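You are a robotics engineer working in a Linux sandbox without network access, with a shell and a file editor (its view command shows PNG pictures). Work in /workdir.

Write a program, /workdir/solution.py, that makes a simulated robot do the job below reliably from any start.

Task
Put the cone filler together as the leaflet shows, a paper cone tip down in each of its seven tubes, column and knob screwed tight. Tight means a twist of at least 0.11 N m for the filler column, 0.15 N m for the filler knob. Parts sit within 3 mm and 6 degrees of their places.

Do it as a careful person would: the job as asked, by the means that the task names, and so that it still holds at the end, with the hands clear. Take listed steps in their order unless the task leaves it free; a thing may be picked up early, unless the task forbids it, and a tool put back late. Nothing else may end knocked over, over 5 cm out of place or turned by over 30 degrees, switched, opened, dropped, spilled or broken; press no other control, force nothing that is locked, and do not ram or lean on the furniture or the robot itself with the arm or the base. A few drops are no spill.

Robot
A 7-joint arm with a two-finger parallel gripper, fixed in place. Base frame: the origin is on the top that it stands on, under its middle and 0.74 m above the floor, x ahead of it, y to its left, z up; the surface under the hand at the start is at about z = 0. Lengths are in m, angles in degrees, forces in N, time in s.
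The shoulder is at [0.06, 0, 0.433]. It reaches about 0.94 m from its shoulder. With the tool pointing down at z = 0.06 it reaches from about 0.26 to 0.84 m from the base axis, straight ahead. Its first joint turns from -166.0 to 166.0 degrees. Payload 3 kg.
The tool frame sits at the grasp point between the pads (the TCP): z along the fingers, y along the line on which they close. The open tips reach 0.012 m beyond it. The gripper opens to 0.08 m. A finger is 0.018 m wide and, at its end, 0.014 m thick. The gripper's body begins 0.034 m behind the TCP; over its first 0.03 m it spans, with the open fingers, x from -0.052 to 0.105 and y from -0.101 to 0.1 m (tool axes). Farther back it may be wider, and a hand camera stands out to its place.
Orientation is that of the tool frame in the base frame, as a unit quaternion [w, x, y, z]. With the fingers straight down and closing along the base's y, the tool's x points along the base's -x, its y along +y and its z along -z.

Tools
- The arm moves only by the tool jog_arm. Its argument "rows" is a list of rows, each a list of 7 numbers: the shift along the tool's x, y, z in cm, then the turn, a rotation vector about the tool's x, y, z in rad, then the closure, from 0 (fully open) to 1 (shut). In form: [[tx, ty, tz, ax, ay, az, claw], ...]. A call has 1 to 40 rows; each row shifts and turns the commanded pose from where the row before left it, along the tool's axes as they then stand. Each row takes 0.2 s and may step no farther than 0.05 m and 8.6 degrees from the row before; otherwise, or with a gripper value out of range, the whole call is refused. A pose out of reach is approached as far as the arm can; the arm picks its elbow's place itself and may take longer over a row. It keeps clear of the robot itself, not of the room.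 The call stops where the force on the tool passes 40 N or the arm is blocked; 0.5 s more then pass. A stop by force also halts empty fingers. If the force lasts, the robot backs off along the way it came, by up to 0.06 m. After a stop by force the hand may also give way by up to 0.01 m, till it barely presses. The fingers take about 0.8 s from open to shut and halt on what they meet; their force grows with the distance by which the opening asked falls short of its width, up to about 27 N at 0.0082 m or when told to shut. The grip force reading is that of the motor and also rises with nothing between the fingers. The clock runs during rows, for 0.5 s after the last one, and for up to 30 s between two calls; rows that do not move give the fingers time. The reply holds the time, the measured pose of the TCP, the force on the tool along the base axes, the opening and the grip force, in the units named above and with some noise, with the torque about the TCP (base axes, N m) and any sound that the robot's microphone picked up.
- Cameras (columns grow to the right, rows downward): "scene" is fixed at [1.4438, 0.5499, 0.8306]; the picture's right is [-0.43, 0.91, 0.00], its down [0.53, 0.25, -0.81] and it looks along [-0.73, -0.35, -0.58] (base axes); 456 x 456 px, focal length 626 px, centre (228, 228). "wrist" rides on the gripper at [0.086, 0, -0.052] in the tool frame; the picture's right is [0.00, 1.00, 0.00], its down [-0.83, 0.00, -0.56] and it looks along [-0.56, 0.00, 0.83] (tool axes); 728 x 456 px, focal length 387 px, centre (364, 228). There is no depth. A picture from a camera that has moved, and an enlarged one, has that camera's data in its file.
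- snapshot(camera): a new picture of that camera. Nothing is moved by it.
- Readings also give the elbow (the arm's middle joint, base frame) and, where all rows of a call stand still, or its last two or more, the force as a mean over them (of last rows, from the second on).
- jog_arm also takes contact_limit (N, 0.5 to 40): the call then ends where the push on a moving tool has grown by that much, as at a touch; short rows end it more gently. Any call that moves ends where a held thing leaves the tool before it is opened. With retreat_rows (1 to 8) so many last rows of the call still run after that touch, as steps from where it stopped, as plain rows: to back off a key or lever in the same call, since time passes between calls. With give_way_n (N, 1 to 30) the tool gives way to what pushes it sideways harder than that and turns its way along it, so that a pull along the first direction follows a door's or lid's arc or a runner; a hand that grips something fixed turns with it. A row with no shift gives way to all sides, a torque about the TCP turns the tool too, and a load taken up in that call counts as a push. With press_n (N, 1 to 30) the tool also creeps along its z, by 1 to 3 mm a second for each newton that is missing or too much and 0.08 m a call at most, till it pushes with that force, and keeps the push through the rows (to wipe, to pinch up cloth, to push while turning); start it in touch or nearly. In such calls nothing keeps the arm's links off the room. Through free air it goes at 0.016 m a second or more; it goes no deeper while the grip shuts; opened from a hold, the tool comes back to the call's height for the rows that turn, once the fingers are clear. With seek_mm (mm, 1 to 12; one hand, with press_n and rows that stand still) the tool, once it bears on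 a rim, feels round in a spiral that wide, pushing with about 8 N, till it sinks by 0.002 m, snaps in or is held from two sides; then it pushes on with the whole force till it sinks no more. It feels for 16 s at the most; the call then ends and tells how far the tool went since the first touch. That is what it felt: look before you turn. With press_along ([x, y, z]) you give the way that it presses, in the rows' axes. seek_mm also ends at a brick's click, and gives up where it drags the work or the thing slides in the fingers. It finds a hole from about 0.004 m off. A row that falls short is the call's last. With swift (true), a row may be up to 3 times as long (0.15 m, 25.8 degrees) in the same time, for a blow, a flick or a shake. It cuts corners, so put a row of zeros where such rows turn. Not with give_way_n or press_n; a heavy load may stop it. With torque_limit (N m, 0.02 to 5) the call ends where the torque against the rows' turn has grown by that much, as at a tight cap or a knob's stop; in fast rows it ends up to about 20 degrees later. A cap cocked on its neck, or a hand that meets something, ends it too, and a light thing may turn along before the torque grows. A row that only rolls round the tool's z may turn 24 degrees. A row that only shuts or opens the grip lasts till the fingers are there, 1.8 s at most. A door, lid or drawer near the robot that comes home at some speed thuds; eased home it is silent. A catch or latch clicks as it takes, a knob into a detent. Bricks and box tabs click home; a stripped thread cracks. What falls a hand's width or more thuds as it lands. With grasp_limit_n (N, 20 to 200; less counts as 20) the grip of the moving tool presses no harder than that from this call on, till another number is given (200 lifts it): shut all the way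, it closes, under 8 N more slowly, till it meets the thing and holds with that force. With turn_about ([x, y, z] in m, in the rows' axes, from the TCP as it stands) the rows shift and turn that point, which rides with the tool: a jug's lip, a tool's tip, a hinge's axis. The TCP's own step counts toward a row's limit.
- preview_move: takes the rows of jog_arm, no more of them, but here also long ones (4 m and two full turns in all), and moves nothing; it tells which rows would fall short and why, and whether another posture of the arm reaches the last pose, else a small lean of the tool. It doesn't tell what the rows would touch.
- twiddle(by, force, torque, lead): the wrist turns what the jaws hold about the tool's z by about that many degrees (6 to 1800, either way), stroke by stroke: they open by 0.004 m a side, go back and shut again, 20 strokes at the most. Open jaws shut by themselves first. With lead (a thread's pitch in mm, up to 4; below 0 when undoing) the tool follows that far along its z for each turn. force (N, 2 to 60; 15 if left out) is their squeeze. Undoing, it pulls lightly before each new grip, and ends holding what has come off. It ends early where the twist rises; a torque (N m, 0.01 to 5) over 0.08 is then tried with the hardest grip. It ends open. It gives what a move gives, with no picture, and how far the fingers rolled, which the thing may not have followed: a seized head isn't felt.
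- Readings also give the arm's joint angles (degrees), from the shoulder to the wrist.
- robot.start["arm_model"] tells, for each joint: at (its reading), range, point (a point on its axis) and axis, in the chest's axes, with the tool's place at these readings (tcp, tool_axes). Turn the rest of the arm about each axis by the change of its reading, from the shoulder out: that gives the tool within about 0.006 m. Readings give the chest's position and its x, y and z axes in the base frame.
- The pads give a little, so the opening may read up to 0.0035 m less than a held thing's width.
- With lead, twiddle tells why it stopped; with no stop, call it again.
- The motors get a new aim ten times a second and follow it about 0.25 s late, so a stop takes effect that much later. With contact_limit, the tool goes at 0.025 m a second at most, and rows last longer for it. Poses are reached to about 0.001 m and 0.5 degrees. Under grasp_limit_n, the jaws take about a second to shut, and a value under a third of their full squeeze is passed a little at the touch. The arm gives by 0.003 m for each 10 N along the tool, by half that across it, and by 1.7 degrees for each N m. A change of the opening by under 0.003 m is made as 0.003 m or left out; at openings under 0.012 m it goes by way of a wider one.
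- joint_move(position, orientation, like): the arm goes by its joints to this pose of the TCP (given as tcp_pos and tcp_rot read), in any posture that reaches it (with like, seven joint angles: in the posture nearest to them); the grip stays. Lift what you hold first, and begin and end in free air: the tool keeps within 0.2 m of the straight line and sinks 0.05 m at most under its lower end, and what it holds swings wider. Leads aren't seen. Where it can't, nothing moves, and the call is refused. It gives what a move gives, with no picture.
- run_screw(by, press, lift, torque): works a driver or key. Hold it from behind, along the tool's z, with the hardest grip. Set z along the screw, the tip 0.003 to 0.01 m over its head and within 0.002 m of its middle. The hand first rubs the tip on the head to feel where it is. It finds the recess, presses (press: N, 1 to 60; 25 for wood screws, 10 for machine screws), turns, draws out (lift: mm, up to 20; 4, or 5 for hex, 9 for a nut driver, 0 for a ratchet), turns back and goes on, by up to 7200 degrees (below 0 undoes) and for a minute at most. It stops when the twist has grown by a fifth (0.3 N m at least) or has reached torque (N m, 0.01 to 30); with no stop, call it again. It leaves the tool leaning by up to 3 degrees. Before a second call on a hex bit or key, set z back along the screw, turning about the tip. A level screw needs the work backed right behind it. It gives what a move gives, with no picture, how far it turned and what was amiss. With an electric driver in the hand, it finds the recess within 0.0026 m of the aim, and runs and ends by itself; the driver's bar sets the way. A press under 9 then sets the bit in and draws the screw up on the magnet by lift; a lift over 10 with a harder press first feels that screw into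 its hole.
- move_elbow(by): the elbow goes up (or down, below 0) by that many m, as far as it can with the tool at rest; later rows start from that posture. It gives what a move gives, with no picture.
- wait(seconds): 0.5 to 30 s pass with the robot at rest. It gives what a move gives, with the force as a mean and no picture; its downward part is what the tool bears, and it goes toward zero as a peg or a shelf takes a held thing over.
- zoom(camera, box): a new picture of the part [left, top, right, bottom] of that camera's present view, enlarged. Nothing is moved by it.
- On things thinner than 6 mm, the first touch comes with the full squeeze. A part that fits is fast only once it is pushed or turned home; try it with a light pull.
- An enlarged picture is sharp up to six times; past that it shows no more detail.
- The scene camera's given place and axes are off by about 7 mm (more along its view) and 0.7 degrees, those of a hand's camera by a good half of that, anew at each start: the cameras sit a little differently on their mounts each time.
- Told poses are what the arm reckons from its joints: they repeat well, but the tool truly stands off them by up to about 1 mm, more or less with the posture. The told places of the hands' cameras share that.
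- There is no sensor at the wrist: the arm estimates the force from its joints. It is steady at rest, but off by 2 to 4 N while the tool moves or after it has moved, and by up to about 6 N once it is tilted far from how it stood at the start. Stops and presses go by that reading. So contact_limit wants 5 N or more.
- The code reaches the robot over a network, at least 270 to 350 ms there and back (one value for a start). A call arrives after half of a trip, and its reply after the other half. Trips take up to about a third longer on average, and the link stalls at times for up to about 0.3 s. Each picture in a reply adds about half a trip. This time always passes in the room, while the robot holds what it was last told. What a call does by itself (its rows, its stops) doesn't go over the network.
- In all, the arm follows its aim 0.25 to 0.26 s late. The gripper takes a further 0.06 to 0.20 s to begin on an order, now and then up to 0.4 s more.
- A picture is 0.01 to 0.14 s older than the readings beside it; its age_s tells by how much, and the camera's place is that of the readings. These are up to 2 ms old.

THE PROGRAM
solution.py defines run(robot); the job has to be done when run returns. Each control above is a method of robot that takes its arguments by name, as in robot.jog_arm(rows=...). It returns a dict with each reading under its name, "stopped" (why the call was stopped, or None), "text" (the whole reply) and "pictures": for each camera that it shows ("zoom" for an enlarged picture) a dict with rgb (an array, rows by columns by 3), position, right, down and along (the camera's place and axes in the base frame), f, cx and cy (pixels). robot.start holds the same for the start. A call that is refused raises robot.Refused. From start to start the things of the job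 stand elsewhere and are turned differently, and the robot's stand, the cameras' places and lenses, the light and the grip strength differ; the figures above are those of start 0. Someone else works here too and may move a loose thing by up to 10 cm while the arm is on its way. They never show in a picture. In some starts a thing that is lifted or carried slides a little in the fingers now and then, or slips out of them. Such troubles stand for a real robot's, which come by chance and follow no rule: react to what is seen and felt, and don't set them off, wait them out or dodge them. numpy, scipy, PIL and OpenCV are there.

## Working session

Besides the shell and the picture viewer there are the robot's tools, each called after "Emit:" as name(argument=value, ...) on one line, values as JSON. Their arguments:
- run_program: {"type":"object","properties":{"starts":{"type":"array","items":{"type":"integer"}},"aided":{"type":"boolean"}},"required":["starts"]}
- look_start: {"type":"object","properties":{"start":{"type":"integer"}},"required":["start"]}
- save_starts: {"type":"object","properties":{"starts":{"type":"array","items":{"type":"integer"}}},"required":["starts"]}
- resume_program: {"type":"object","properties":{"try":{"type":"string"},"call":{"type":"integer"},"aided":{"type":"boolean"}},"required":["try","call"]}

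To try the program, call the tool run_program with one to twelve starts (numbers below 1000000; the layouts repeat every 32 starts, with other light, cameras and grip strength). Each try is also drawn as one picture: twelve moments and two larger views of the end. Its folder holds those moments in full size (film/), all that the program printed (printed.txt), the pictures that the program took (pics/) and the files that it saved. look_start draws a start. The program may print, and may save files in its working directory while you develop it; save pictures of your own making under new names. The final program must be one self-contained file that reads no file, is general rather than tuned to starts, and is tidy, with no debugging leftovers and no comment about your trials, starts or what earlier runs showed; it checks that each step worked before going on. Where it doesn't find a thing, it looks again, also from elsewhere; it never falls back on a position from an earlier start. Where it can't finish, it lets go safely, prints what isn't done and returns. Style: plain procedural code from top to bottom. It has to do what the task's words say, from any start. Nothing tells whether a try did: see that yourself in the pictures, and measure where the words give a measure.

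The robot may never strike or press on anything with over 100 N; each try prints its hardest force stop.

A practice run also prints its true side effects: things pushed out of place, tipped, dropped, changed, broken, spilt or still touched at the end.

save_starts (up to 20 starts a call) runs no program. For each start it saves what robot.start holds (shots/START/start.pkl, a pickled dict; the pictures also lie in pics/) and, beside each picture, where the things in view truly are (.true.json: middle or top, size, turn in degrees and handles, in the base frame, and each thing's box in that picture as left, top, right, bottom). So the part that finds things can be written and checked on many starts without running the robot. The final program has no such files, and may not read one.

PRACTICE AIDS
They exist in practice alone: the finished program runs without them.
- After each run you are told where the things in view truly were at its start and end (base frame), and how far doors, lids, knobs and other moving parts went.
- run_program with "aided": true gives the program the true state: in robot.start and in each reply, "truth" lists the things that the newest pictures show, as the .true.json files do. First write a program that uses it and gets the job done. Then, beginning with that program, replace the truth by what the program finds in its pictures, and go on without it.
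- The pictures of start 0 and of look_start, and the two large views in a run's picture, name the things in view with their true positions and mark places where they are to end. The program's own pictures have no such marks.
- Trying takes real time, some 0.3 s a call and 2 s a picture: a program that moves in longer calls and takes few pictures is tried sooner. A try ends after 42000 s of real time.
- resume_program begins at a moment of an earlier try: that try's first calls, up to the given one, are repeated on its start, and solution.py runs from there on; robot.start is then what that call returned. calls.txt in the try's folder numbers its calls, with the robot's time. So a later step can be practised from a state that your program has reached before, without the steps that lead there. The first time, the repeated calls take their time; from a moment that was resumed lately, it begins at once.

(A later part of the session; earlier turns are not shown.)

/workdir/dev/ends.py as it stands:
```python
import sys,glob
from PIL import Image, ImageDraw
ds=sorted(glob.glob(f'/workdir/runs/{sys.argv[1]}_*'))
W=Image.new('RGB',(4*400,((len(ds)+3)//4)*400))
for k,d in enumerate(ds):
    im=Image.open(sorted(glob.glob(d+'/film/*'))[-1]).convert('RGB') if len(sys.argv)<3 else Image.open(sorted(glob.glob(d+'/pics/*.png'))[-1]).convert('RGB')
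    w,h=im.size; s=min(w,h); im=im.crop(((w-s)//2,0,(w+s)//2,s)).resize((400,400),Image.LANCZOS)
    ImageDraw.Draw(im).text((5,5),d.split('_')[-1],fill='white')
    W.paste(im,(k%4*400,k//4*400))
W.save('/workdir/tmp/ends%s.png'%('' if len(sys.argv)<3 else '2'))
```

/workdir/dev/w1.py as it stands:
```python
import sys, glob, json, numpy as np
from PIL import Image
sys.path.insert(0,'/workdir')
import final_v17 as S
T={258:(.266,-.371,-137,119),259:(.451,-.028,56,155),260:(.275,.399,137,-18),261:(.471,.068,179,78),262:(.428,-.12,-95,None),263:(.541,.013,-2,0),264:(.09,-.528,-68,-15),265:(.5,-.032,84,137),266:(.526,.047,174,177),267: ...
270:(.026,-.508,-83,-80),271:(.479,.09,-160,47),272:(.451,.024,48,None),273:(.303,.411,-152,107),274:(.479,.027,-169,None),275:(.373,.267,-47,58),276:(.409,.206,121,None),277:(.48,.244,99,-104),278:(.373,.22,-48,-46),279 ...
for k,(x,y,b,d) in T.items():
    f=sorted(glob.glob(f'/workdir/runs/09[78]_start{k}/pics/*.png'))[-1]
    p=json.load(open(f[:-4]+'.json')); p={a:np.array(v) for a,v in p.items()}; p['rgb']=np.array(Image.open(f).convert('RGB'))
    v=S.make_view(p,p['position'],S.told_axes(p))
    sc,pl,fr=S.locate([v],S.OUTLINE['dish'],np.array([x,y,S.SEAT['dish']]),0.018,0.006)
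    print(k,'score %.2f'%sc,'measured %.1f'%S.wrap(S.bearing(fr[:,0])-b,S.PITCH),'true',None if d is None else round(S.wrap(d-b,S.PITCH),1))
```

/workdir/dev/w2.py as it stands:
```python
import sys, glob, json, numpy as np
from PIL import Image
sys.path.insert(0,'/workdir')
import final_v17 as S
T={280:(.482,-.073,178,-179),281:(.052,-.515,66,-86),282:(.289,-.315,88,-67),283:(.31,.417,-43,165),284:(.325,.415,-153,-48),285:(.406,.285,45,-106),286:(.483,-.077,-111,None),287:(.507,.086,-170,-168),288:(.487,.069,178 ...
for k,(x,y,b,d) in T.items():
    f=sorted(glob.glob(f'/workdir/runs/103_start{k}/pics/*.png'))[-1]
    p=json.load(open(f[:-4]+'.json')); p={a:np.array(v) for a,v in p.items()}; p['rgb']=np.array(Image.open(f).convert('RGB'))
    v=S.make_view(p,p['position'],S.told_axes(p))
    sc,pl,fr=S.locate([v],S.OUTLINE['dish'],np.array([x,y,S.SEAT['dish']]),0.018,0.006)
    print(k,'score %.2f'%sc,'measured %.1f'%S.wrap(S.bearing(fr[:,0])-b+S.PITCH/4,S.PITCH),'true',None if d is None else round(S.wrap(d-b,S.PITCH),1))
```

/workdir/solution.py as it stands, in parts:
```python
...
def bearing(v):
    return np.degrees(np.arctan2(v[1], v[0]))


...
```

Emit:
run_program(starts=[280,281,282,283,284,285,286,287,288,289])

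```text
start 280: the program ran to its end; ended at 1428 s after 589 calls; force stops 0; side effects: none; picture: runs/103_start280/film.png
truly, at the start (base frame, m): filler base middle [0.482, -0.073, 0.017], turned 178.0 degrees; guide disc middle [0.801, -0.095, 0.011], turned -60.0 degrees; cone tube middle [0.78, 0.093, 0.059], turned 169.0 degrees; paper cone middle [0.351, 0.065, 0.061], turned 154.0 degrees; cone tube middle [0.738, 0.1, 0.059], turned 169.0 degrees; paper cone middle [0.313, 0.083, 0.061], turned 154.0 degrees; cone tube middle [0.697, 0.108, 0.059], turned 169.0 degrees; paper cone middle [0.276, 0.101, 0.061], turned 154.0 degrees; cone tube middle [0.656, 0.116, 0.059], turned 169.0 degrees; paper cone middle [0.238, 0.12, 0.061], turned 154.0 degrees; cone tube middle [0.75, 0.047, 0.059], turned 169.0 degrees; paper cone middle [0.31, 0.029, 0.061], turned 154.0 degrees; cone tube middle [0.709, 0.055, 0.059], turned 169.0 degrees; paper cone middle [0.273, 0.047, 0.061], turned 154.0 degrees; cone tube middle [0.667, 0.063, 0.059], turned 169.0 degrees; paper cone middle [0.235, 0.066, 0.061], turned 154.0 degrees
truly, at the end (base frame, m): filler base middle [0.482, -0.073, 0.017], turned 178.0 degrees; guide disc middle [0.482, -0.073, 0.073], turned -78.0 degrees; cone tube middle [0.515, -0.101, 0.063], turned 17.0 degrees; paper cone middle [0.524, -0.066, 0.069], turned 149.0 degrees; cone tube middle [0.448, -0.099, 0.063], turned 99.0 degrees; paper cone middle [0.503, -0.036, 0.069], turned 131.0 degrees; cone tube middle [0.465, -0.034, 0.063], turned -2.0 degrees; paper cone middle [0.441, -0.062, 0.069], turned -133.0 degrees; cone tube middle [0.524, -0.065, 0.063], turned -152.0 degrees; paper cone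 middle [0.48, -0.115, 0.069], turned 56.0 degrees; paper cone middle [0.465, -0.034, 0.069], turned -158.0 degrees; cone tube middle [0.44, -0.063, 0.063], turned -21.0 degrees; paper cone middle [0.447, -0.098, 0.069], turned 76.0 degrees; cone tube middle [0.502, -0.035, 0.063], turned -127.0 degrees; paper cone middle [0.514, -0.101, 0.069], turned 128.0 degrees; filling dish middle [0.482, -0.073, 0.129], turned -179.0 degrees
The cone filler is put together.

start 281: the program ran to its end; ended at 1323 s after 581 calls; force stops 0; side effects: none; picture: runs/103_start281/film.png
truly, at the start (base frame, m): filler base middle [0.052, -0.515, 0.017], turned 66.0 degrees; guide disc middle [-0.038, -0.705, 0.011], turned 86.0 degrees; cone tube middle [0.201, -0.832, 0.059], turned 89.0 degrees; paper cone middle [0.183, -0.333, 0.061], turned 88.0 degrees; cone tube middle [0.202, -0.79, 0.059], turned 89.0 degrees; paper cone middle [0.184, -0.291, 0.061], turned 88.0 degrees; cone tube middle [0.203, -0.748, 0.059], turned 89.0 degrees; paper cone middle [0.186, -0.249, 0.061], turned 88.0 degrees; cone tube middle [0.204, -0.706, 0.059], turned 89.0 degrees; paper cone middle [0.188, -0.207, 0.061], turned 88.0 degrees; cone tube middle [0.152, -0.81, 0.059], turned 89.0 degrees; paper cone middle [0.133, -0.31, 0.061], turned 88.0 degrees; cone tube middle [0.153, -0.768, 0.059], turned 89.0 degrees; paper cone middle [0.135, -0.268, 0.061], turned 88.0 degrees; cone tube middle [0.153, -0.726, 0.059], turned 89.0 degrees; paper cone middle [0.137, -0.226, 0.061], turned 88.0 degrees
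truly, at the end (base frame, m): filler base middle [0.052, -0.515, 0.017], turned 66.0 degrees; guide disc middle [0.052, -0.515, 0.073], turned 117.0 degrees; cone tube middle [0.08, -0.548, 0.063], turned -135.0 degrees; paper cone middle [0.095, -0.512, 0.069], turned 107.0 degrees; cone tube middle [0.014, -0.534, 0.063], turned -83.0 degrees; paper cone middle [0.042, -0.473, 0.069], turned 97.0 degrees; cone tube middle [0.042, -0.473, 0.063], turned 170.0 degrees; paper cone middle [0.013, -0.497, 0.069], turned -4.0 degrees; cone tube middle [0.095, -0.514, 0.063], turned -159.0 degrees; paper cone middle [0.043, -0.557, 0.069], turned 57.0 degrees; cone tube middle [0.043, -0.557, 0.063], turned -135.0 degrees; paper cone middle [0.077, -0.48, 0.069], turned 112.0 degrees; paper cone middle [0.014, -0.534, 0.069], turned 55.0 degrees; cone tube middle [0.078, -0.481, 0.063], turned -109.0 degrees; paper cone middle [0.081, -0.546, 0.069], turned 74.0 degrees; filling dish middle [0.052, -0.515, 0.129], turned -86.0 degrees
Setback: the knob is not where it was
The cone filler is put together.

start 282: the program ran to its end; ended at 1269 s after 560 calls; force stops 0; side effects: none; picture: runs/103_start282/film.png
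truly, at the start (base frame, m): filler base middle [0.289, -0.315, 0.017], turned 88.0 degrees; guide disc middle [0.192, -0.129, 0.011], turned 40.0 degrees; cone tube middle [-0.022, -0.219, 0.059], turned -57.0 degrees; paper cone middle [0.361, -0.617, 0.061], turned -15.0 degrees; cone tube middle [0.001, -0.255, 0.059], turned -57.0 degrees; paper cone middle [0.401, -0.627, 0.061], turned -15.0 degrees; cone tube middle [0.024, -0.29, 0.059], turned -57.0 degrees; paper cone middle [0.442, -0.638, 0.061], turned -15.0 degrees; cone tube middle [0.046, -0.326, 0.059], turned -57.0 degrees; paper cone middle [0.482, -0.648, 0.061], turned -15.0 degrees; cone tube middle [0.032, -0.21, 0.059], turned -57.0 degrees; paper cone middle [0.394, -0.574, 0.061], turned -15.0 degrees; cone tube middle [0.055, -0.245, 0.059], turned -57.0 degrees; paper cone middle [0.434, -0.584, 0.061], turned -15.0 degrees; cone tube middle [0.077, -0.281, 0.059], turned -57.0 degrees; paper cone middle [0.475, -0.595, 0.061], turned -15.0 degrees
truly, at the end (base frame, m): filler base middle [0.289, -0.315, 0.017], turned 88.0 degrees; guide disc middle [0.289, -0.315, 0.073], turned -15.0 degrees; paper cone middle [0.3, -0.272, 0.069], turned -44.0 degrees; cone tube middle [0.247, -0.313, 0.063], turned -65.0 degrees; paper cone middle [0.246, -0.313, 0.069], turned -132.0 degrees; cone tube middle [0.301, -0.273, 0.063], turned 39.0 degrees; paper cone middle [0.298, -0.356, 0.069], turned -46.0 degrees; cone tube middle [0.329, -0.297, 0.063], turned 11.0 degrees; paper cone middle [0.327, -0.334, 0.069], turned -10.0 degrees; cone tube middle [0.327, -0.335, 0.063], turned -64.0 degrees; paper cone middle [0.328, -0.296, 0.069], turned 18.0 degrees; cone tube middle [0.261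, -0.347, 0.063], turned -62.0 degrees; paper cone middle [0.263, -0.28, 0.069], turned 2.0 degrees; cone tube middle [0.264, -0.28, 0.063], turned -141.0 degrees; paper cone middle [0.262, -0.347, 0.069], turned 4.0 degrees; filling dish middle [0.289, -0.315, 0.129], turned -67.0 degrees
Setback: the column slipped out of the fingers
The cone filler is put together.

start 283: the program ran to its end; ended at 1489 s after 638 calls; force stops 0; side effects: none; picture: runs/103_start283/film.png
truly, at the start (base frame, m): filler base middle [0.31, 0.418, 0.017], turned -42.0 degrees; guide disc middle [0.498, 0.517, 0.011], turned -139.0 degrees; cone tube middle [0.444, 0.733, 0.059], turned -126.0 degrees; paper cone middle [0.067, 0.353, 0.061], turned -156.0 degrees; cone tube middle [0.419, 0.699, 0.059], turned -126.0 degrees; paper cone middle [0.029, 0.336, 0.061], turned -156.0 degrees; cone tube middle [0.394, 0.666, 0.059], turned -126.0 degrees; paper cone middle [-0.01, 0.32, 0.061], turned -156.0 degrees; cone tube middle [0.37, 0.632, 0.059], turned -126.0 degrees; paper cone middle [-0.048, 0.303, 0.061], turned -156.0 degrees; cone tube middle [0.472, 0.687, 0.059], turned -126.0 degrees; paper cone middle [0.068, 0.299, 0.061], turned -156.0 degrees; cone tube middle [0.447, 0.653, 0.059], turned -126.0 degrees; paper cone middle [0.029, 0.282, 0.061], turned -156.0 degrees; cone tube middle [0.422, 0.619, 0.059], turned -126.0 degrees; paper cone middle [-0.009, 0.265, 0.061], turned -156.0 degrees
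truly, at the end (base frame, m): filler base middle [0.31, 0.417, 0.017], turned -43.0 degrees; guide disc middle [0.31, 0.418, 0.073], turned -145.0 degrees; cone tube middle [0.353, 0.415, 0.063], turned 58.0 degrees; paper cone middle [0.34, 0.449, 0.069], turned -143.0 degrees; paper cone middle [0.305, 0.461, 0.069], turned -95.0 degrees; cone tube middle [0.273, 0.439, 0.063], turned -154.0 degrees; paper cone middle [0.273, 0.44, 0.069], turned -168.0 degrees; cone tube middle [0.339, 0.45, 0.063], turned -112.0 degrees; paper cone middle [0.269, 0.403, 0.069], turned 155.0 degrees; paper cone middle [0.297, 0.377, 0.069], turned -120.0 degrees; paper cone middle [0.333, 0.382, 0.069], turned 143.0 degrees; cone tube middle [0.303, 0.461, 0.063], turned -75.0 degrees; paper cone middle [0.353, 0.414, 0.069], turned 135.0 degrees; filling dish middle [0.31, 0.418, 0.129], turned 165.0 degrees; filler knob middle [0.31, 0.417, 0.155], turned 163.0 degrees; peg block middle [0.226, 0.527, 0.011], turned -124.0 degrees
The cone filler is put together.

start 284: the program ran to its end; ended at 1342 s after 584 calls; force stops 0; side effects: none; picture: runs/103_start284/film.png
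truly, at the start (base frame, m): filler base middle [0.325, 0.415, 0.017], turned -153.0 degrees; guide disc middle [0.567, 0.585, 0.011], turned 54.0 degrees; cone tube middle [0.456, 0.715, 0.059], turned -145.0 degrees; paper cone middle [0.065, 0.373, 0.061], turned -128.0 degrees; cone tube middle [0.422, 0.691, 0.059], turned -145.0 degrees; paper cone middle [0.039, 0.34, 0.061], turned -128.0 degrees; cone tube middle [0.387, 0.667, 0.059], turned -145.0 degrees; paper cone middle [0.013, 0.307, 0.061], turned -128.0 degrees; cone tube middle [0.353, 0.642, 0.059], turned -145.0 degrees; paper cone middle [-0.013, 0.274, 0.061], turned -128.0 degrees; cone tube middle [0.468, 0.662, 0.059], turned -145.0 degrees; paper cone middle [0.091, 0.326, 0.061], turned -128.0 degrees; cone tube middle [0.433, 0.638, 0.059], turned -145.0 degrees; paper cone middle [0.065, 0.293, 0.061], turned -128.0 degrees; cone tube middle [0.399, 0.614, 0.059], turned -145.0 degrees; paper cone middle [0.039, 0.26, 0.061], turned -128.0 degrees
truly, at the end (base frame, m): filler base middle [0.325, 0.415, 0.017], turned -153.0 degrees; guide disc middle [0.325, 0.415, 0.073], turned 1.0 degrees; cone tube middle [0.367, 0.407, 0.063], turned 40.0 degrees; paper cone middle [0.359, 0.444, 0.069], turned -177.0 degrees; paper cone middle [0.325, 0.458, 0.069], turned -117.0 degrees; paper cone middle [0.282, 0.405, 0.069], turned -167.0 degrees; cone tube middle [0.324, 0.458, 0.063], turned -67.0 degrees; paper cone middle [0.343, 0.377, 0.069], turned 118.0 degrees; paper cone middle [0.291, 0.442, 0.069], turned -126.0 degrees; cone tube middle [0.29, 0.441, 0.063], turned 47.0 degrees; paper cone middle [0.305, 0.376, 0.069], turned -108.0 degrees; cone tube middle [0.358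, 0.443, 0.063], turned -90.0 degrees; paper cone middle [0.366, 0.406, 0.069], turned 174.0 degrees; filling dish middle [0.325, 0.415, 0.129], turned -48.0 degrees; filler knob middle [0.325, 0.415, 0.155], turned 162.0 degrees; peg block middle [0.23, 0.572, 0.011], turned -134.0 degrees
The cone filler is put together.

start 285: the program ran to its end; ended at 1329 s after 577 calls; force stops 0; side effects: none; picture: runs/103_start285/film.png
truly, at the start (base frame, m): filler base middle [0.406, 0.285, 0.017], turned 46.0 degrees; guide disc middle [0.657, 0.532, 0.011], turned 155.0 degrees; cone tube middle [0.477, 0.632, 0.059], turned -140.0 degrees; paper cone middle [0.179, 0.376, 0.061], turned -146.0 degrees; cone tube middle [0.444, 0.605, 0.059], turned -140.0 degrees; paper cone middle [0.144, 0.352, 0.061], turned -146.0 degrees; cone tube middle [0.412, 0.579, 0.059], turned -140.0 degrees; paper cone middle [0.109, 0.329, 0.061], turned -146.0 degrees; cone tube middle [0.38, 0.552, 0.059], turned -140.0 degrees; paper cone middle [0.074, 0.306, 0.061], turned -146.0 degrees; cone tube middle [0.493, 0.58, 0.059], turned -140.0 degrees; paper cone middle [0.189, 0.322, 0.061], turned -146.0 degrees; cone tube middle [0.46, 0.553, 0.059], turned -140.0 degrees; paper cone middle [0.155, 0.299, 0.061], turned -146.0 degrees; cone tube middle [0.428, 0.527, 0.059], turned -140.0 degrees; paper cone middle [0.12, 0.276, 0.061], turned -146.0 degrees
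truly, at the end (base frame, m): filler base middle [0.406, 0.285, 0.017], turned 45.0 degrees; guide disc middle [0.407, 0.285, 0.073], turned -6.0 degrees; cone tube middle [0.447, 0.271, 0.063], turned 125.0 degrees; paper cone middle [0.443, 0.307, 0.069], turned -164.0 degrees; paper cone middle [0.411, 0.327, 0.069], turned -125.0 degrees; cone tube middle [0.376, 0.315, 0.063], turned 25.0 degrees; paper cone middle [0.364, 0.28, 0.069], turned 175.0 degrees; cone tube middle [0.442, 0.307, 0.063], turned -121.0 degrees; paper cone middle [0.421, 0.243, 0.069], turned 98.0 degrees; paper cone middle [0.377, 0.315, 0.069], turned -115.0 degrees; cone tube middle [0.364, 0.279, 0.063], turned 22.0 degrees; paper cone middle [0.385, 0.249, 0.069], turned -131.0 degrees; cone tube middle [0.411, 0.327, 0.063], turned -88.0 degrees; paper cone middle [0.447, 0.27, 0.069], turned 174.0 degrees; filling dish middle [0.407, 0.285, 0.129], turned -106.0 degrees; filler knob middle [0.406, 0.285, 0.155], turned -67.0 degrees
The cone filler is put together.

start 286: the program ran to its end; ended at 1338 s after 589 calls; force stops 0; side effects: none; picture: runs/103_start286/film.png
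truly, at the start (base frame, m): filler base middle [0.483, -0.077, 0.017], turned -111.0 degrees; guide disc middle [0.684, -0.143, 0.011], turned -33.0 degrees; cone tube middle [0.816, 0.065, 0.059], turned 175.0 degrees; paper cone middle [0.364, 0.136, 0.061], turned -174.0 degrees; cone tube middle [0.774, 0.069, 0.059], turned 175.0 degrees; paper cone middle [0.322, 0.131, 0.061], turned -174.0 degrees; cone tube middle [0.732, 0.072, 0.059], turned 175.0 degrees; paper cone middle [0.281, 0.127, 0.061], turned -174.0 degrees; cone tube middle [0.691, 0.076, 0.059], turned 175.0 degrees; paper cone middle [0.239, 0.123, 0.061], turned -174.0 degrees; cone tube middle [0.791, 0.017, 0.059], turned 175.0 degrees; paper cone middle [0.349, 0.084, 0.061], turned -174.0 degrees; cone tube middle [0.749, 0.021, 0.059], turned 175.0 degrees; paper cone middle [0.307, 0.08, 0.061], turned -174.0 degrees; cone tube middle [0.707, 0.024, 0.059], turned 175.0 degrees; paper cone middle [0.265, 0.075, 0.061], turned -174.0 degrees
truly, at the end (base frame, m): filler base middle [0.483, -0.077, 0.017], turned -111.0 degrees; guide disc middle [0.483, -0.077, 0.073], turned -8.0 degrees; cone tube middle [0.523, -0.093, 0.063], turned 38.0 degrees; paper cone middle [0.519, -0.055, 0.069], turned 158.0 degrees; cone tube middle [0.459, -0.113, 0.063], turned 117.0 degrees; paper cone middle [0.453, -0.047, 0.069], turned 153.0 degrees; cone tube middle [0.453, -0.046, 0.063], turned 16.0 degrees; paper cone middle [0.459, -0.113, 0.069], turned 94.0 degrees; cone tube middle [0.52, -0.056, 0.063], turned -140.0 degrees; paper cone middle [0.523, -0.093, 0.069], turned 129.0 degrees; cone tube middle [0.496, -0.118, 0.063], turned -130.0 degrees; paper cone middle [0.489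, -0.035, 0.069], turned -142.0 degrees; cone tube middle [0.44, -0.081, 0.063], turned 25.0 degrees; paper cone middle [0.441, -0.08, 0.069], turned 88.0 degrees; cone tube middle [0.49, -0.035, 0.063], turned -74.0 degrees; paper cone middle [0.496, -0.119, 0.069], turned 162.0 degrees
Setback: the dish is not where it was
The cone filler is put together.

start 287: the program ran to its end; ended at 1420 s after 593 calls; force stops 0; side effects: none; picture: runs/103_start287/film.png
truly, at the start (base frame, m): filler base middle [0.507, 0.087, 0.017], turned -170.0 degrees; guide disc middle [0.733, 0.014, 0.011], turned -76.0 degrees; cone tube middle [0.762, 0.22, 0.059], turned -161.0 degrees; paper cone middle [0.309, 0.201, 0.061], turned 177.0 degrees; cone tube middle [0.722, 0.207, 0.059], turned -161.0 degrees; paper cone middle [0.267, 0.204, 0.061], turned 177.0 degrees; cone tube middle [0.683, 0.193, 0.059], turned -161.0 degrees; paper cone middle [0.225, 0.206, 0.061], turned 177.0 degrees; cone tube middle [0.643, 0.179, 0.059], turned -161.0 degrees; paper cone middle [0.183, 0.208, 0.061], turned 177.0 degrees; cone tube middle [0.758, 0.166, 0.059], turned -161.0 degrees; paper cone middle [0.285, 0.152, 0.061], turned 177.0 degrees; cone tube middle [0.719, 0.153, 0.059], turned -161.0 degrees; paper cone middle [0.243, 0.155, 0.061], turned 177.0 degrees; cone tube middle [0.679, 0.139, 0.059], turned -161.0 degrees; paper cone middle [0.201, 0.157, 0.061], turned 177.0 degrees
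truly, at the end (base frame, m): filler base middle [0.507, 0.086, 0.017], turned -170.0 degrees; guide disc middle [0.507, 0.086, 0.073], turned -67.0 degrees; cone tube middle [0.544, 0.066, 0.063], turned 45.0 degrees; paper cone middle [0.546, 0.102, 0.069], turned 161.0 degrees; paper cone middle [0.519, 0.127, 0.069], turned 129.0 degrees; paper cone middle [0.465, 0.088, 0.069], turned -40.0 degrees; cone tube middle [0.546, 0.103, 0.063], turned -132.0 degrees; paper cone middle [0.478, 0.055, 0.069], turned 66.0 degrees; paper cone middle [0.483, 0.122, 0.069], turned -132.0 degrees; paper cone middle [0.513, 0.043, 0.069], turned 129.0 degrees; cone tube middle [0.518, 0.128, 0.063], turned -109.0 degrees; paper cone middle [0.544, 0.064, 0.069], turned 141.0 degrees; filling dish middle [0.507, 0.087, 0.129], turned -168.0 degrees; filler knob middle [0.507, 0.086, 0.155], turned -32.0 degrees; peg block middle [0.498, 0.264, 0.011], turned -177.0 degrees; tube rack middle [0.711, 0.176, 0.013], turned -161.0 degrees
The cone filler is put together.

start 288: the program ran to its end; ended at 1403 s after 595 calls; force stops 0; side effects: none; picture: runs/103_start288/film.png
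truly, at the start (base frame, m): filler base middle [0.488, 0.069, 0.017], turned 178.0 degrees; guide disc middle [0.732, 0.034, 0.011], turned 113.0 degrees; cone tube middle [0.822, 0.222, 0.059], turned -175.0 degrees; paper cone middle [0.339, 0.272, 0.061], turned -177.0 degrees; cone tube middle [0.78, 0.219, 0.059], turned -175.0 degrees; paper cone middle [0.297, 0.27, 0.061], turned -177.0 degrees; cone tube middle [0.738, 0.215, 0.059], turned -175.0 degrees; paper cone middle [0.255, 0.268, 0.061], turned -177.0 degrees; cone tube middle [0.696, 0.212, 0.059], turned -175.0 degrees; paper cone middle [0.213, 0.266, 0.061], turned -177.0 degrees; cone tube middle [0.805, 0.17, 0.059], turned -175.0 degrees; paper cone middle [0.32, 0.221, 0.061], turned -177.0 degrees; cone tube middle [0.763, 0.167, 0.059], turned -175.0 degrees; paper cone middle [0.278, 0.219, 0.061], turned -177.0 degrees; cone tube middle [0.721, 0.164, 0.059], turned -175.0 degrees; paper cone middle [0.236, 0.217, 0.061], turned -177.0 degrees
truly, at the end (base frame, m): filler base middle [0.487, 0.069, 0.017], turned 178.0 degrees; guide disc middle [0.487, 0.069, 0.073], turned 76.0 degrees; cone tube middle [0.52, 0.042, 0.063], turned 18.0 degrees; paper cone middle [0.529, 0.077, 0.069], turned 159.0 degrees; cone tube middle [0.453, 0.043, 0.063], turned -65.0 degrees; paper cone middle [0.506, 0.107, 0.069], turned -140.0 degrees; cone tube middle [0.47, 0.108, 0.063], turned 1.0 degrees; paper cone middle [0.446, 0.08, 0.069], turned 141.0 degrees; cone tube middle [0.529, 0.078, 0.063], turned -148.0 degrees; paper cone middle [0.486, 0.026, 0.069], turned 75.0 degrees; paper cone middle [0.47, 0.109, 0.069], turned 159.0 degrees; cone tube middle [0.446, 0.08, 0.063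], turned -10.0 degrees; paper cone middle [0.453, 0.044, 0.069], turned -156.0 degrees; cone tube middle [0.506, 0.107, 0.063], turned 75.0 degrees; paper cone middle [0.521, 0.042, 0.069], turned 151.0 degrees; filling dish middle [0.487, 0.069, 0.129], turned -128.0 degrees
Setback: the knob is not where it was
The cone filler is put together.

start 289: the program ran to its end; ended at 1347 s after 585 calls; force stops 0; side effects: none; picture: runs/103_start289/film.png
truly, at the start (base frame, m): filler base middle [0.07, -0.529, 0.017], turned 13.0 degrees; guide disc middle [-0.017, -0.754, 0.011], turned -25.0 degrees; cone tube middle [0.196, -0.81, 0.059], turned 98.0 degrees; paper cone middle [0.254, -0.393, 0.061], turned 92.0 degrees; cone tube middle [0.19, -0.768, 0.059], turned 98.0 degrees; paper cone middle [0.252, -0.351, 0.061], turned 92.0 degrees; cone tube middle [0.184, -0.726, 0.059], turned 98.0 degrees; paper cone middle [0.25, -0.309, 0.061], turned 92.0 degrees; cone tube middle [0.179, -0.685, 0.059], turned 98.0 degrees; paper cone middle [0.249, -0.267, 0.061], turned 92.0 degrees; cone tube middle [0.143, -0.796, 0.059], turned 98.0 degrees; paper cone middle [0.203, -0.374, 0.061], turned 92.0 degrees; cone tube middle [0.138, -0.754, 0.059], turned 98.0 degrees; paper cone middle [0.201, -0.332, 0.061], turned 92.0 degrees; cone tube middle [0.132, -0.712, 0.059], turned 98.0 degrees; paper cone middle [0.2, -0.29, 0.061], turned 92.0 degrees
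truly, at the end (base frame, m): filler base middle [0.07, -0.529, 0.017], turned 13.0 degrees; guide disc middle [0.07, -0.529, 0.073], turned -39.0 degrees; cone tube middle [0.097, -0.562, 0.063], turned -124.0 degrees; paper cone middle [0.113, -0.53, 0.069], turned 109.0 degrees; cone tube middle [0.031, -0.547, 0.063], turned -94.0 degrees; paper cone middle [0.098, -0.496, 0.069], turned 68.0 degrees; paper cone middle [0.032, -0.509, 0.069], turned -7.0 degrees; cone tube middle [0.113, -0.528, 0.063], turned -170.0 degrees; paper cone middle [0.06, -0.57, 0.069], turned 36.0 degrees; cone tube middle [0.061, -0.571, 0.063], turned -134.0 degrees; paper cone middle [0.062, -0.487, 0.069], turned 120.0 degrees; cone tube middle [0.031, -0.51, 0.063], turned -177.0 degrees; paper cone middle [0.031, -0.546, 0.069], turned 63.0 degrees; cone tube middle [0.096, -0.496, 0.063], turned -108.0 degrees; paper cone middle [0.096, -0.563, 0.069], turned 49.0 degrees; filling dish middle [0.069, -0.529, 0.129], turned 15.0 degrees
The cone filler is put together.
```

```bash
cd /workdir && cmp solution.py final_v17.py && cmp solution.py runs/103_start289/solution.py && echo "final file in place"; python3 - <<'E'
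import re
s=open('/workdir/dev/w1.py').read()
T="T={280:(.482,-.073,178,-179),281:(.052,-.515,66,-86),282:(.289,-.315,88,-67),283:(.31,.417,-43,165),284:(.325,.415,-153,-48),285:(.406,.285,45,-106),286:(.483,-.077,-111,None),287:(.507,.086,-170,-168),288:(.487,.069,178,-128),289:(.07,-.529,13,15)}\n"
s=re.sub(r"T=\{.*?\}\n",T,s,flags=re.S,count=1).replace('09[78]','103').replace('S.bearing(fr[:,0])-b','S.bearing(fr[:,0])-b+S.PITCH/4')
open('/workdir/dev/w2.py','w').write(s)
E
python3 dev/w2.py; python3 dev/ends.py 103; python3 dev/ends.py 103 x; grep -H Setback runs/{097,098,103}_*/printed.txt | sed 's/runs.//;s/.printed.txt//'; grep -L "put together" runs/{097,098,103}_*/printed.txt
```

```text
final file in place
280 score 0.64 measured 3.2 true 3.0
281 score 0.61 measured 2.7 true 2.3
282 score 0.58 measured -1.0 true -0.7
283 score 0.72 measured 2.3 true 2.3
284 score 0.62 measured 1.4 true 2.1
285 score 0.68 measured 2.9 true 3.3
286 score 0.68 measured 2.7 true None
287 score 0.58 measured 2.3 true 2.0
288 score 0.62 measured 2.5 true 2.6
289 score 0.62 measured 1.9 true 2.0
097_start260:Setback: the tube slipped out of the fingers
097_start260:Setback: no tube was found
097_start261:Setback: the disc is not where it was
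097_start263:Setback: the column slipped out of the fingers
097_start264:Setback: the tube slipped out of the fingers
098_start271:Setback: the dish slipped out of the fingers
098_start272:Setback: the disc slipped out of the fingers
098_start273:Setback: the tube slipped out of the fingers
103_start281:Setback: the knob is not where it was
103_start282:Setback: the column slipped out of the fingers
103_start286:Setback: the dish is not where it was
103_start288:Setback: the knob is not where it was
```

View /workdir/tmp/ends.png

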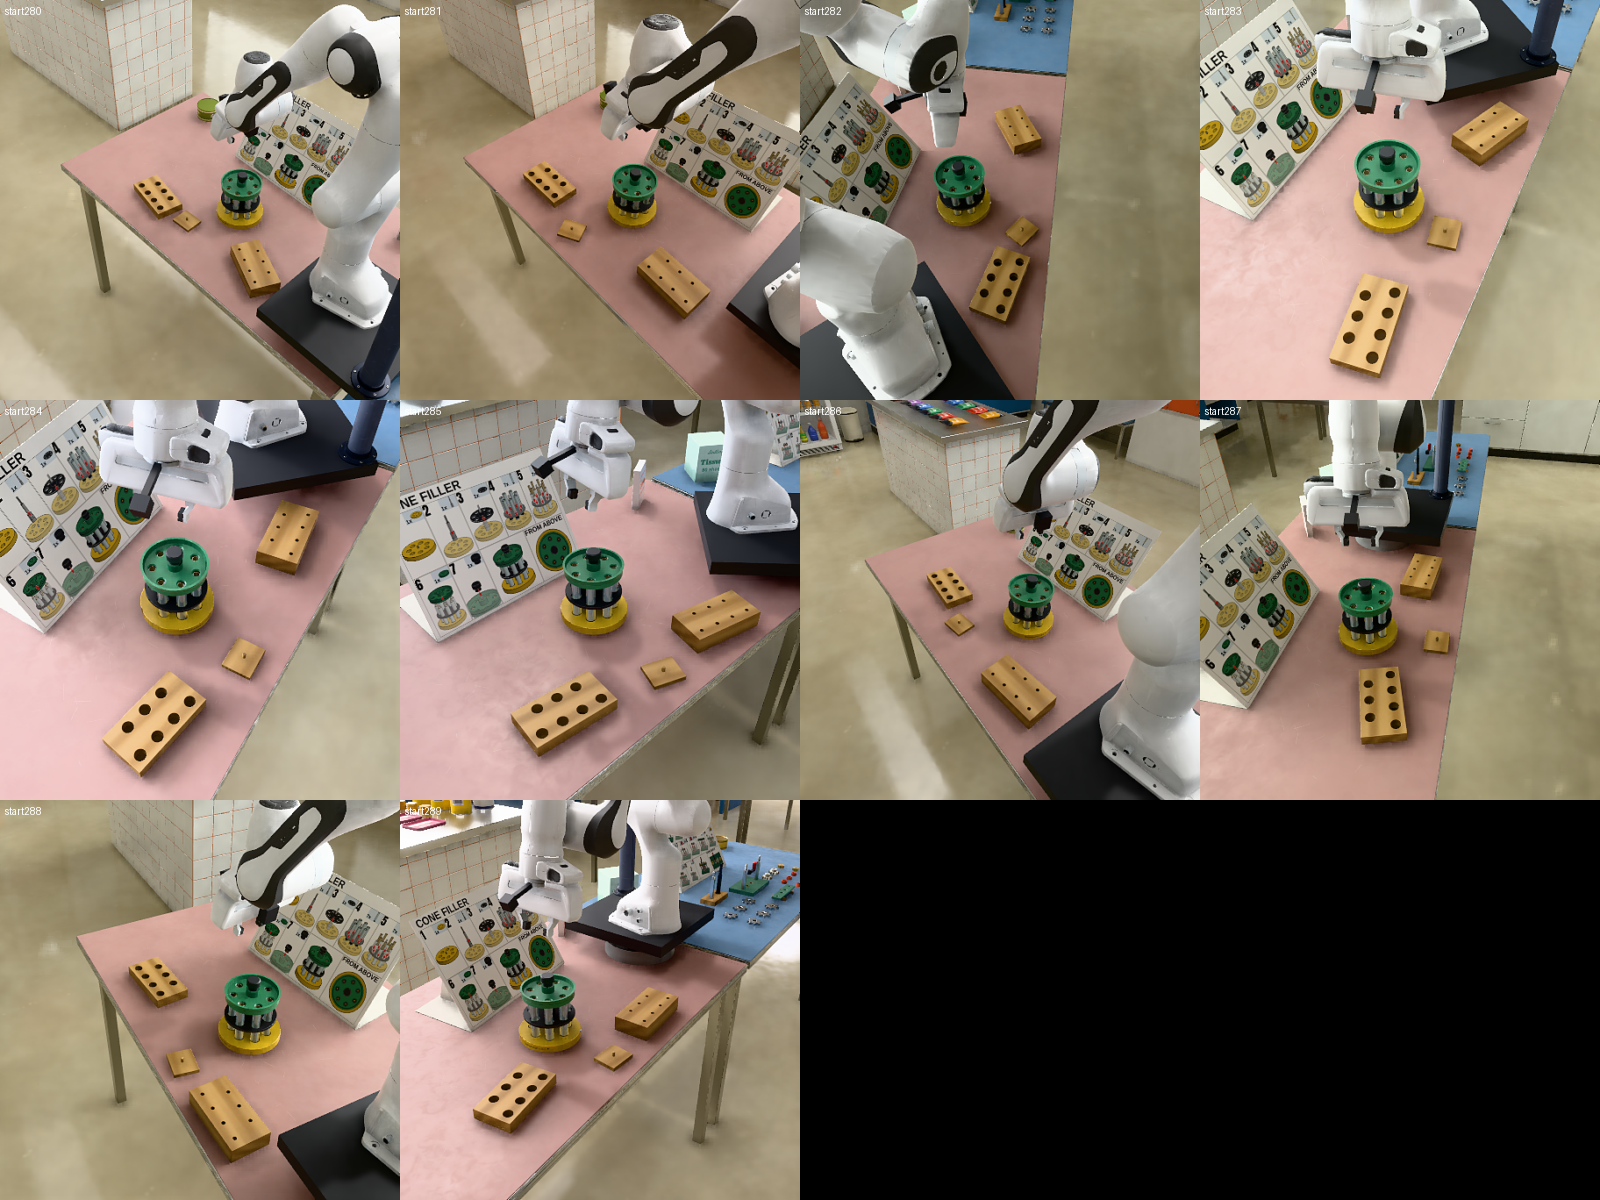

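View /workdir/tmp/ends2.png

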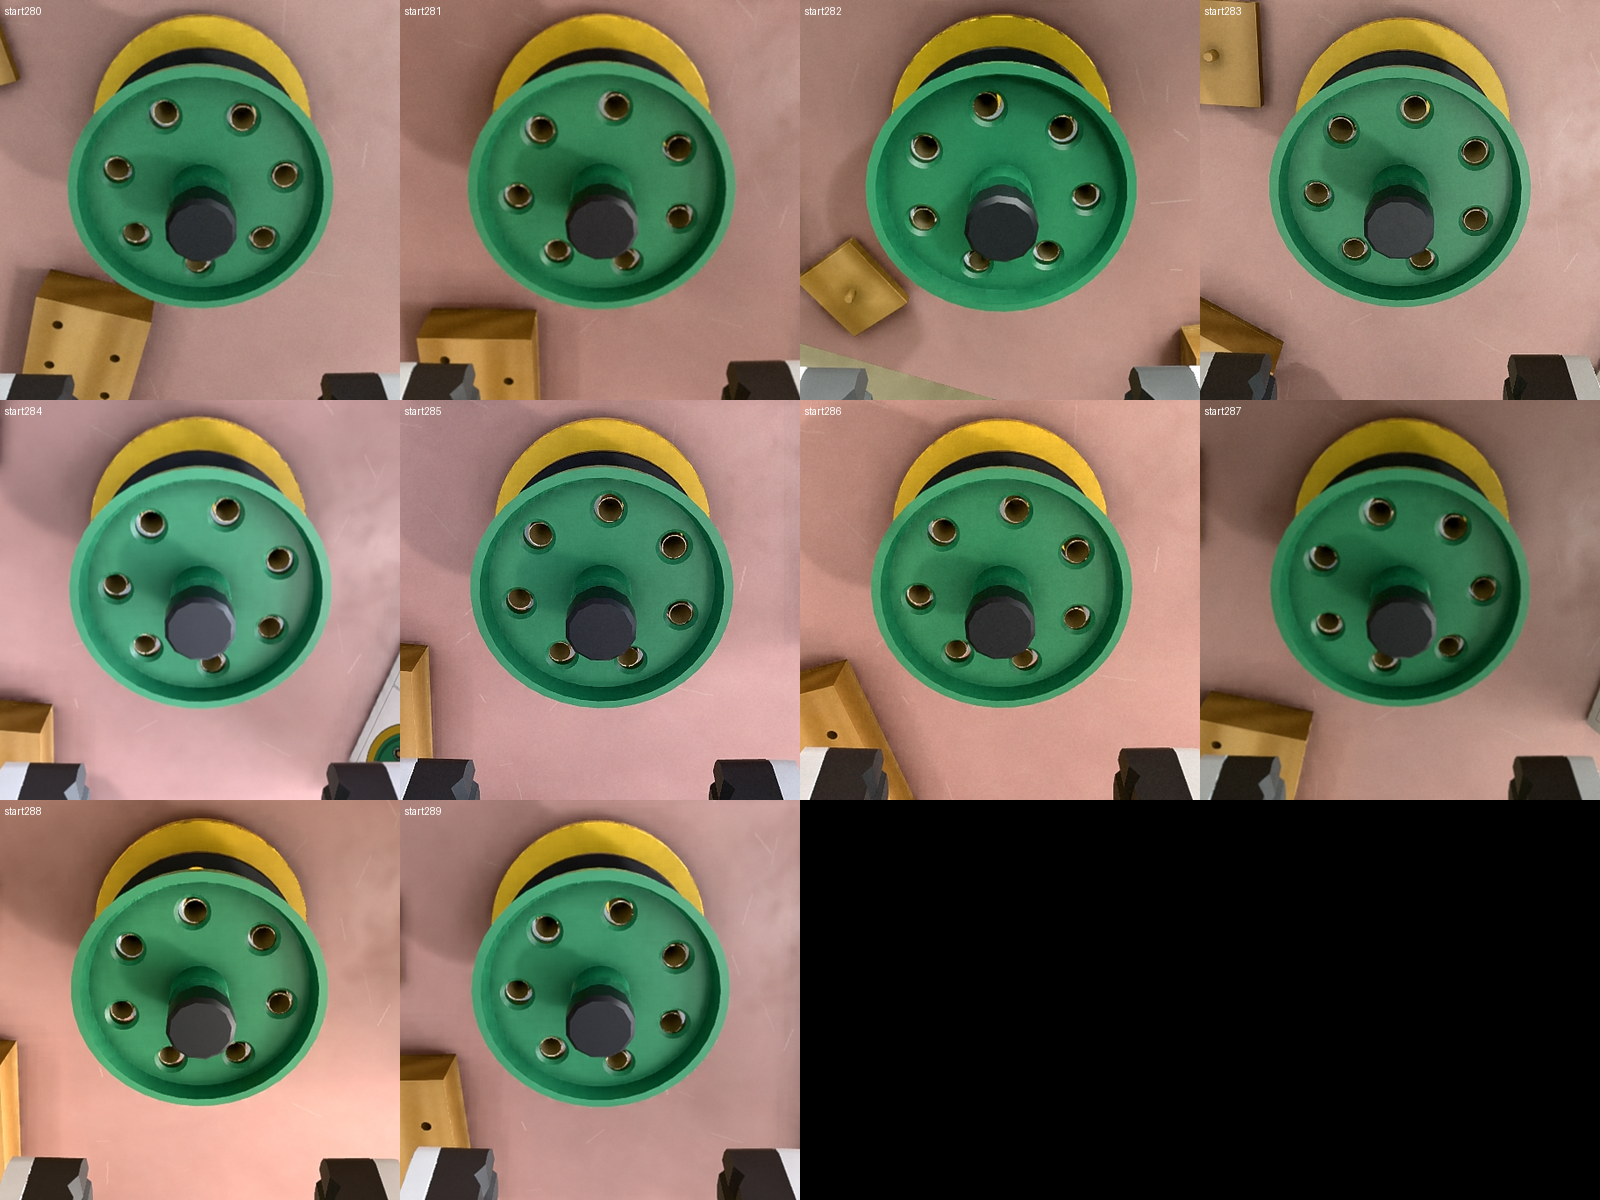

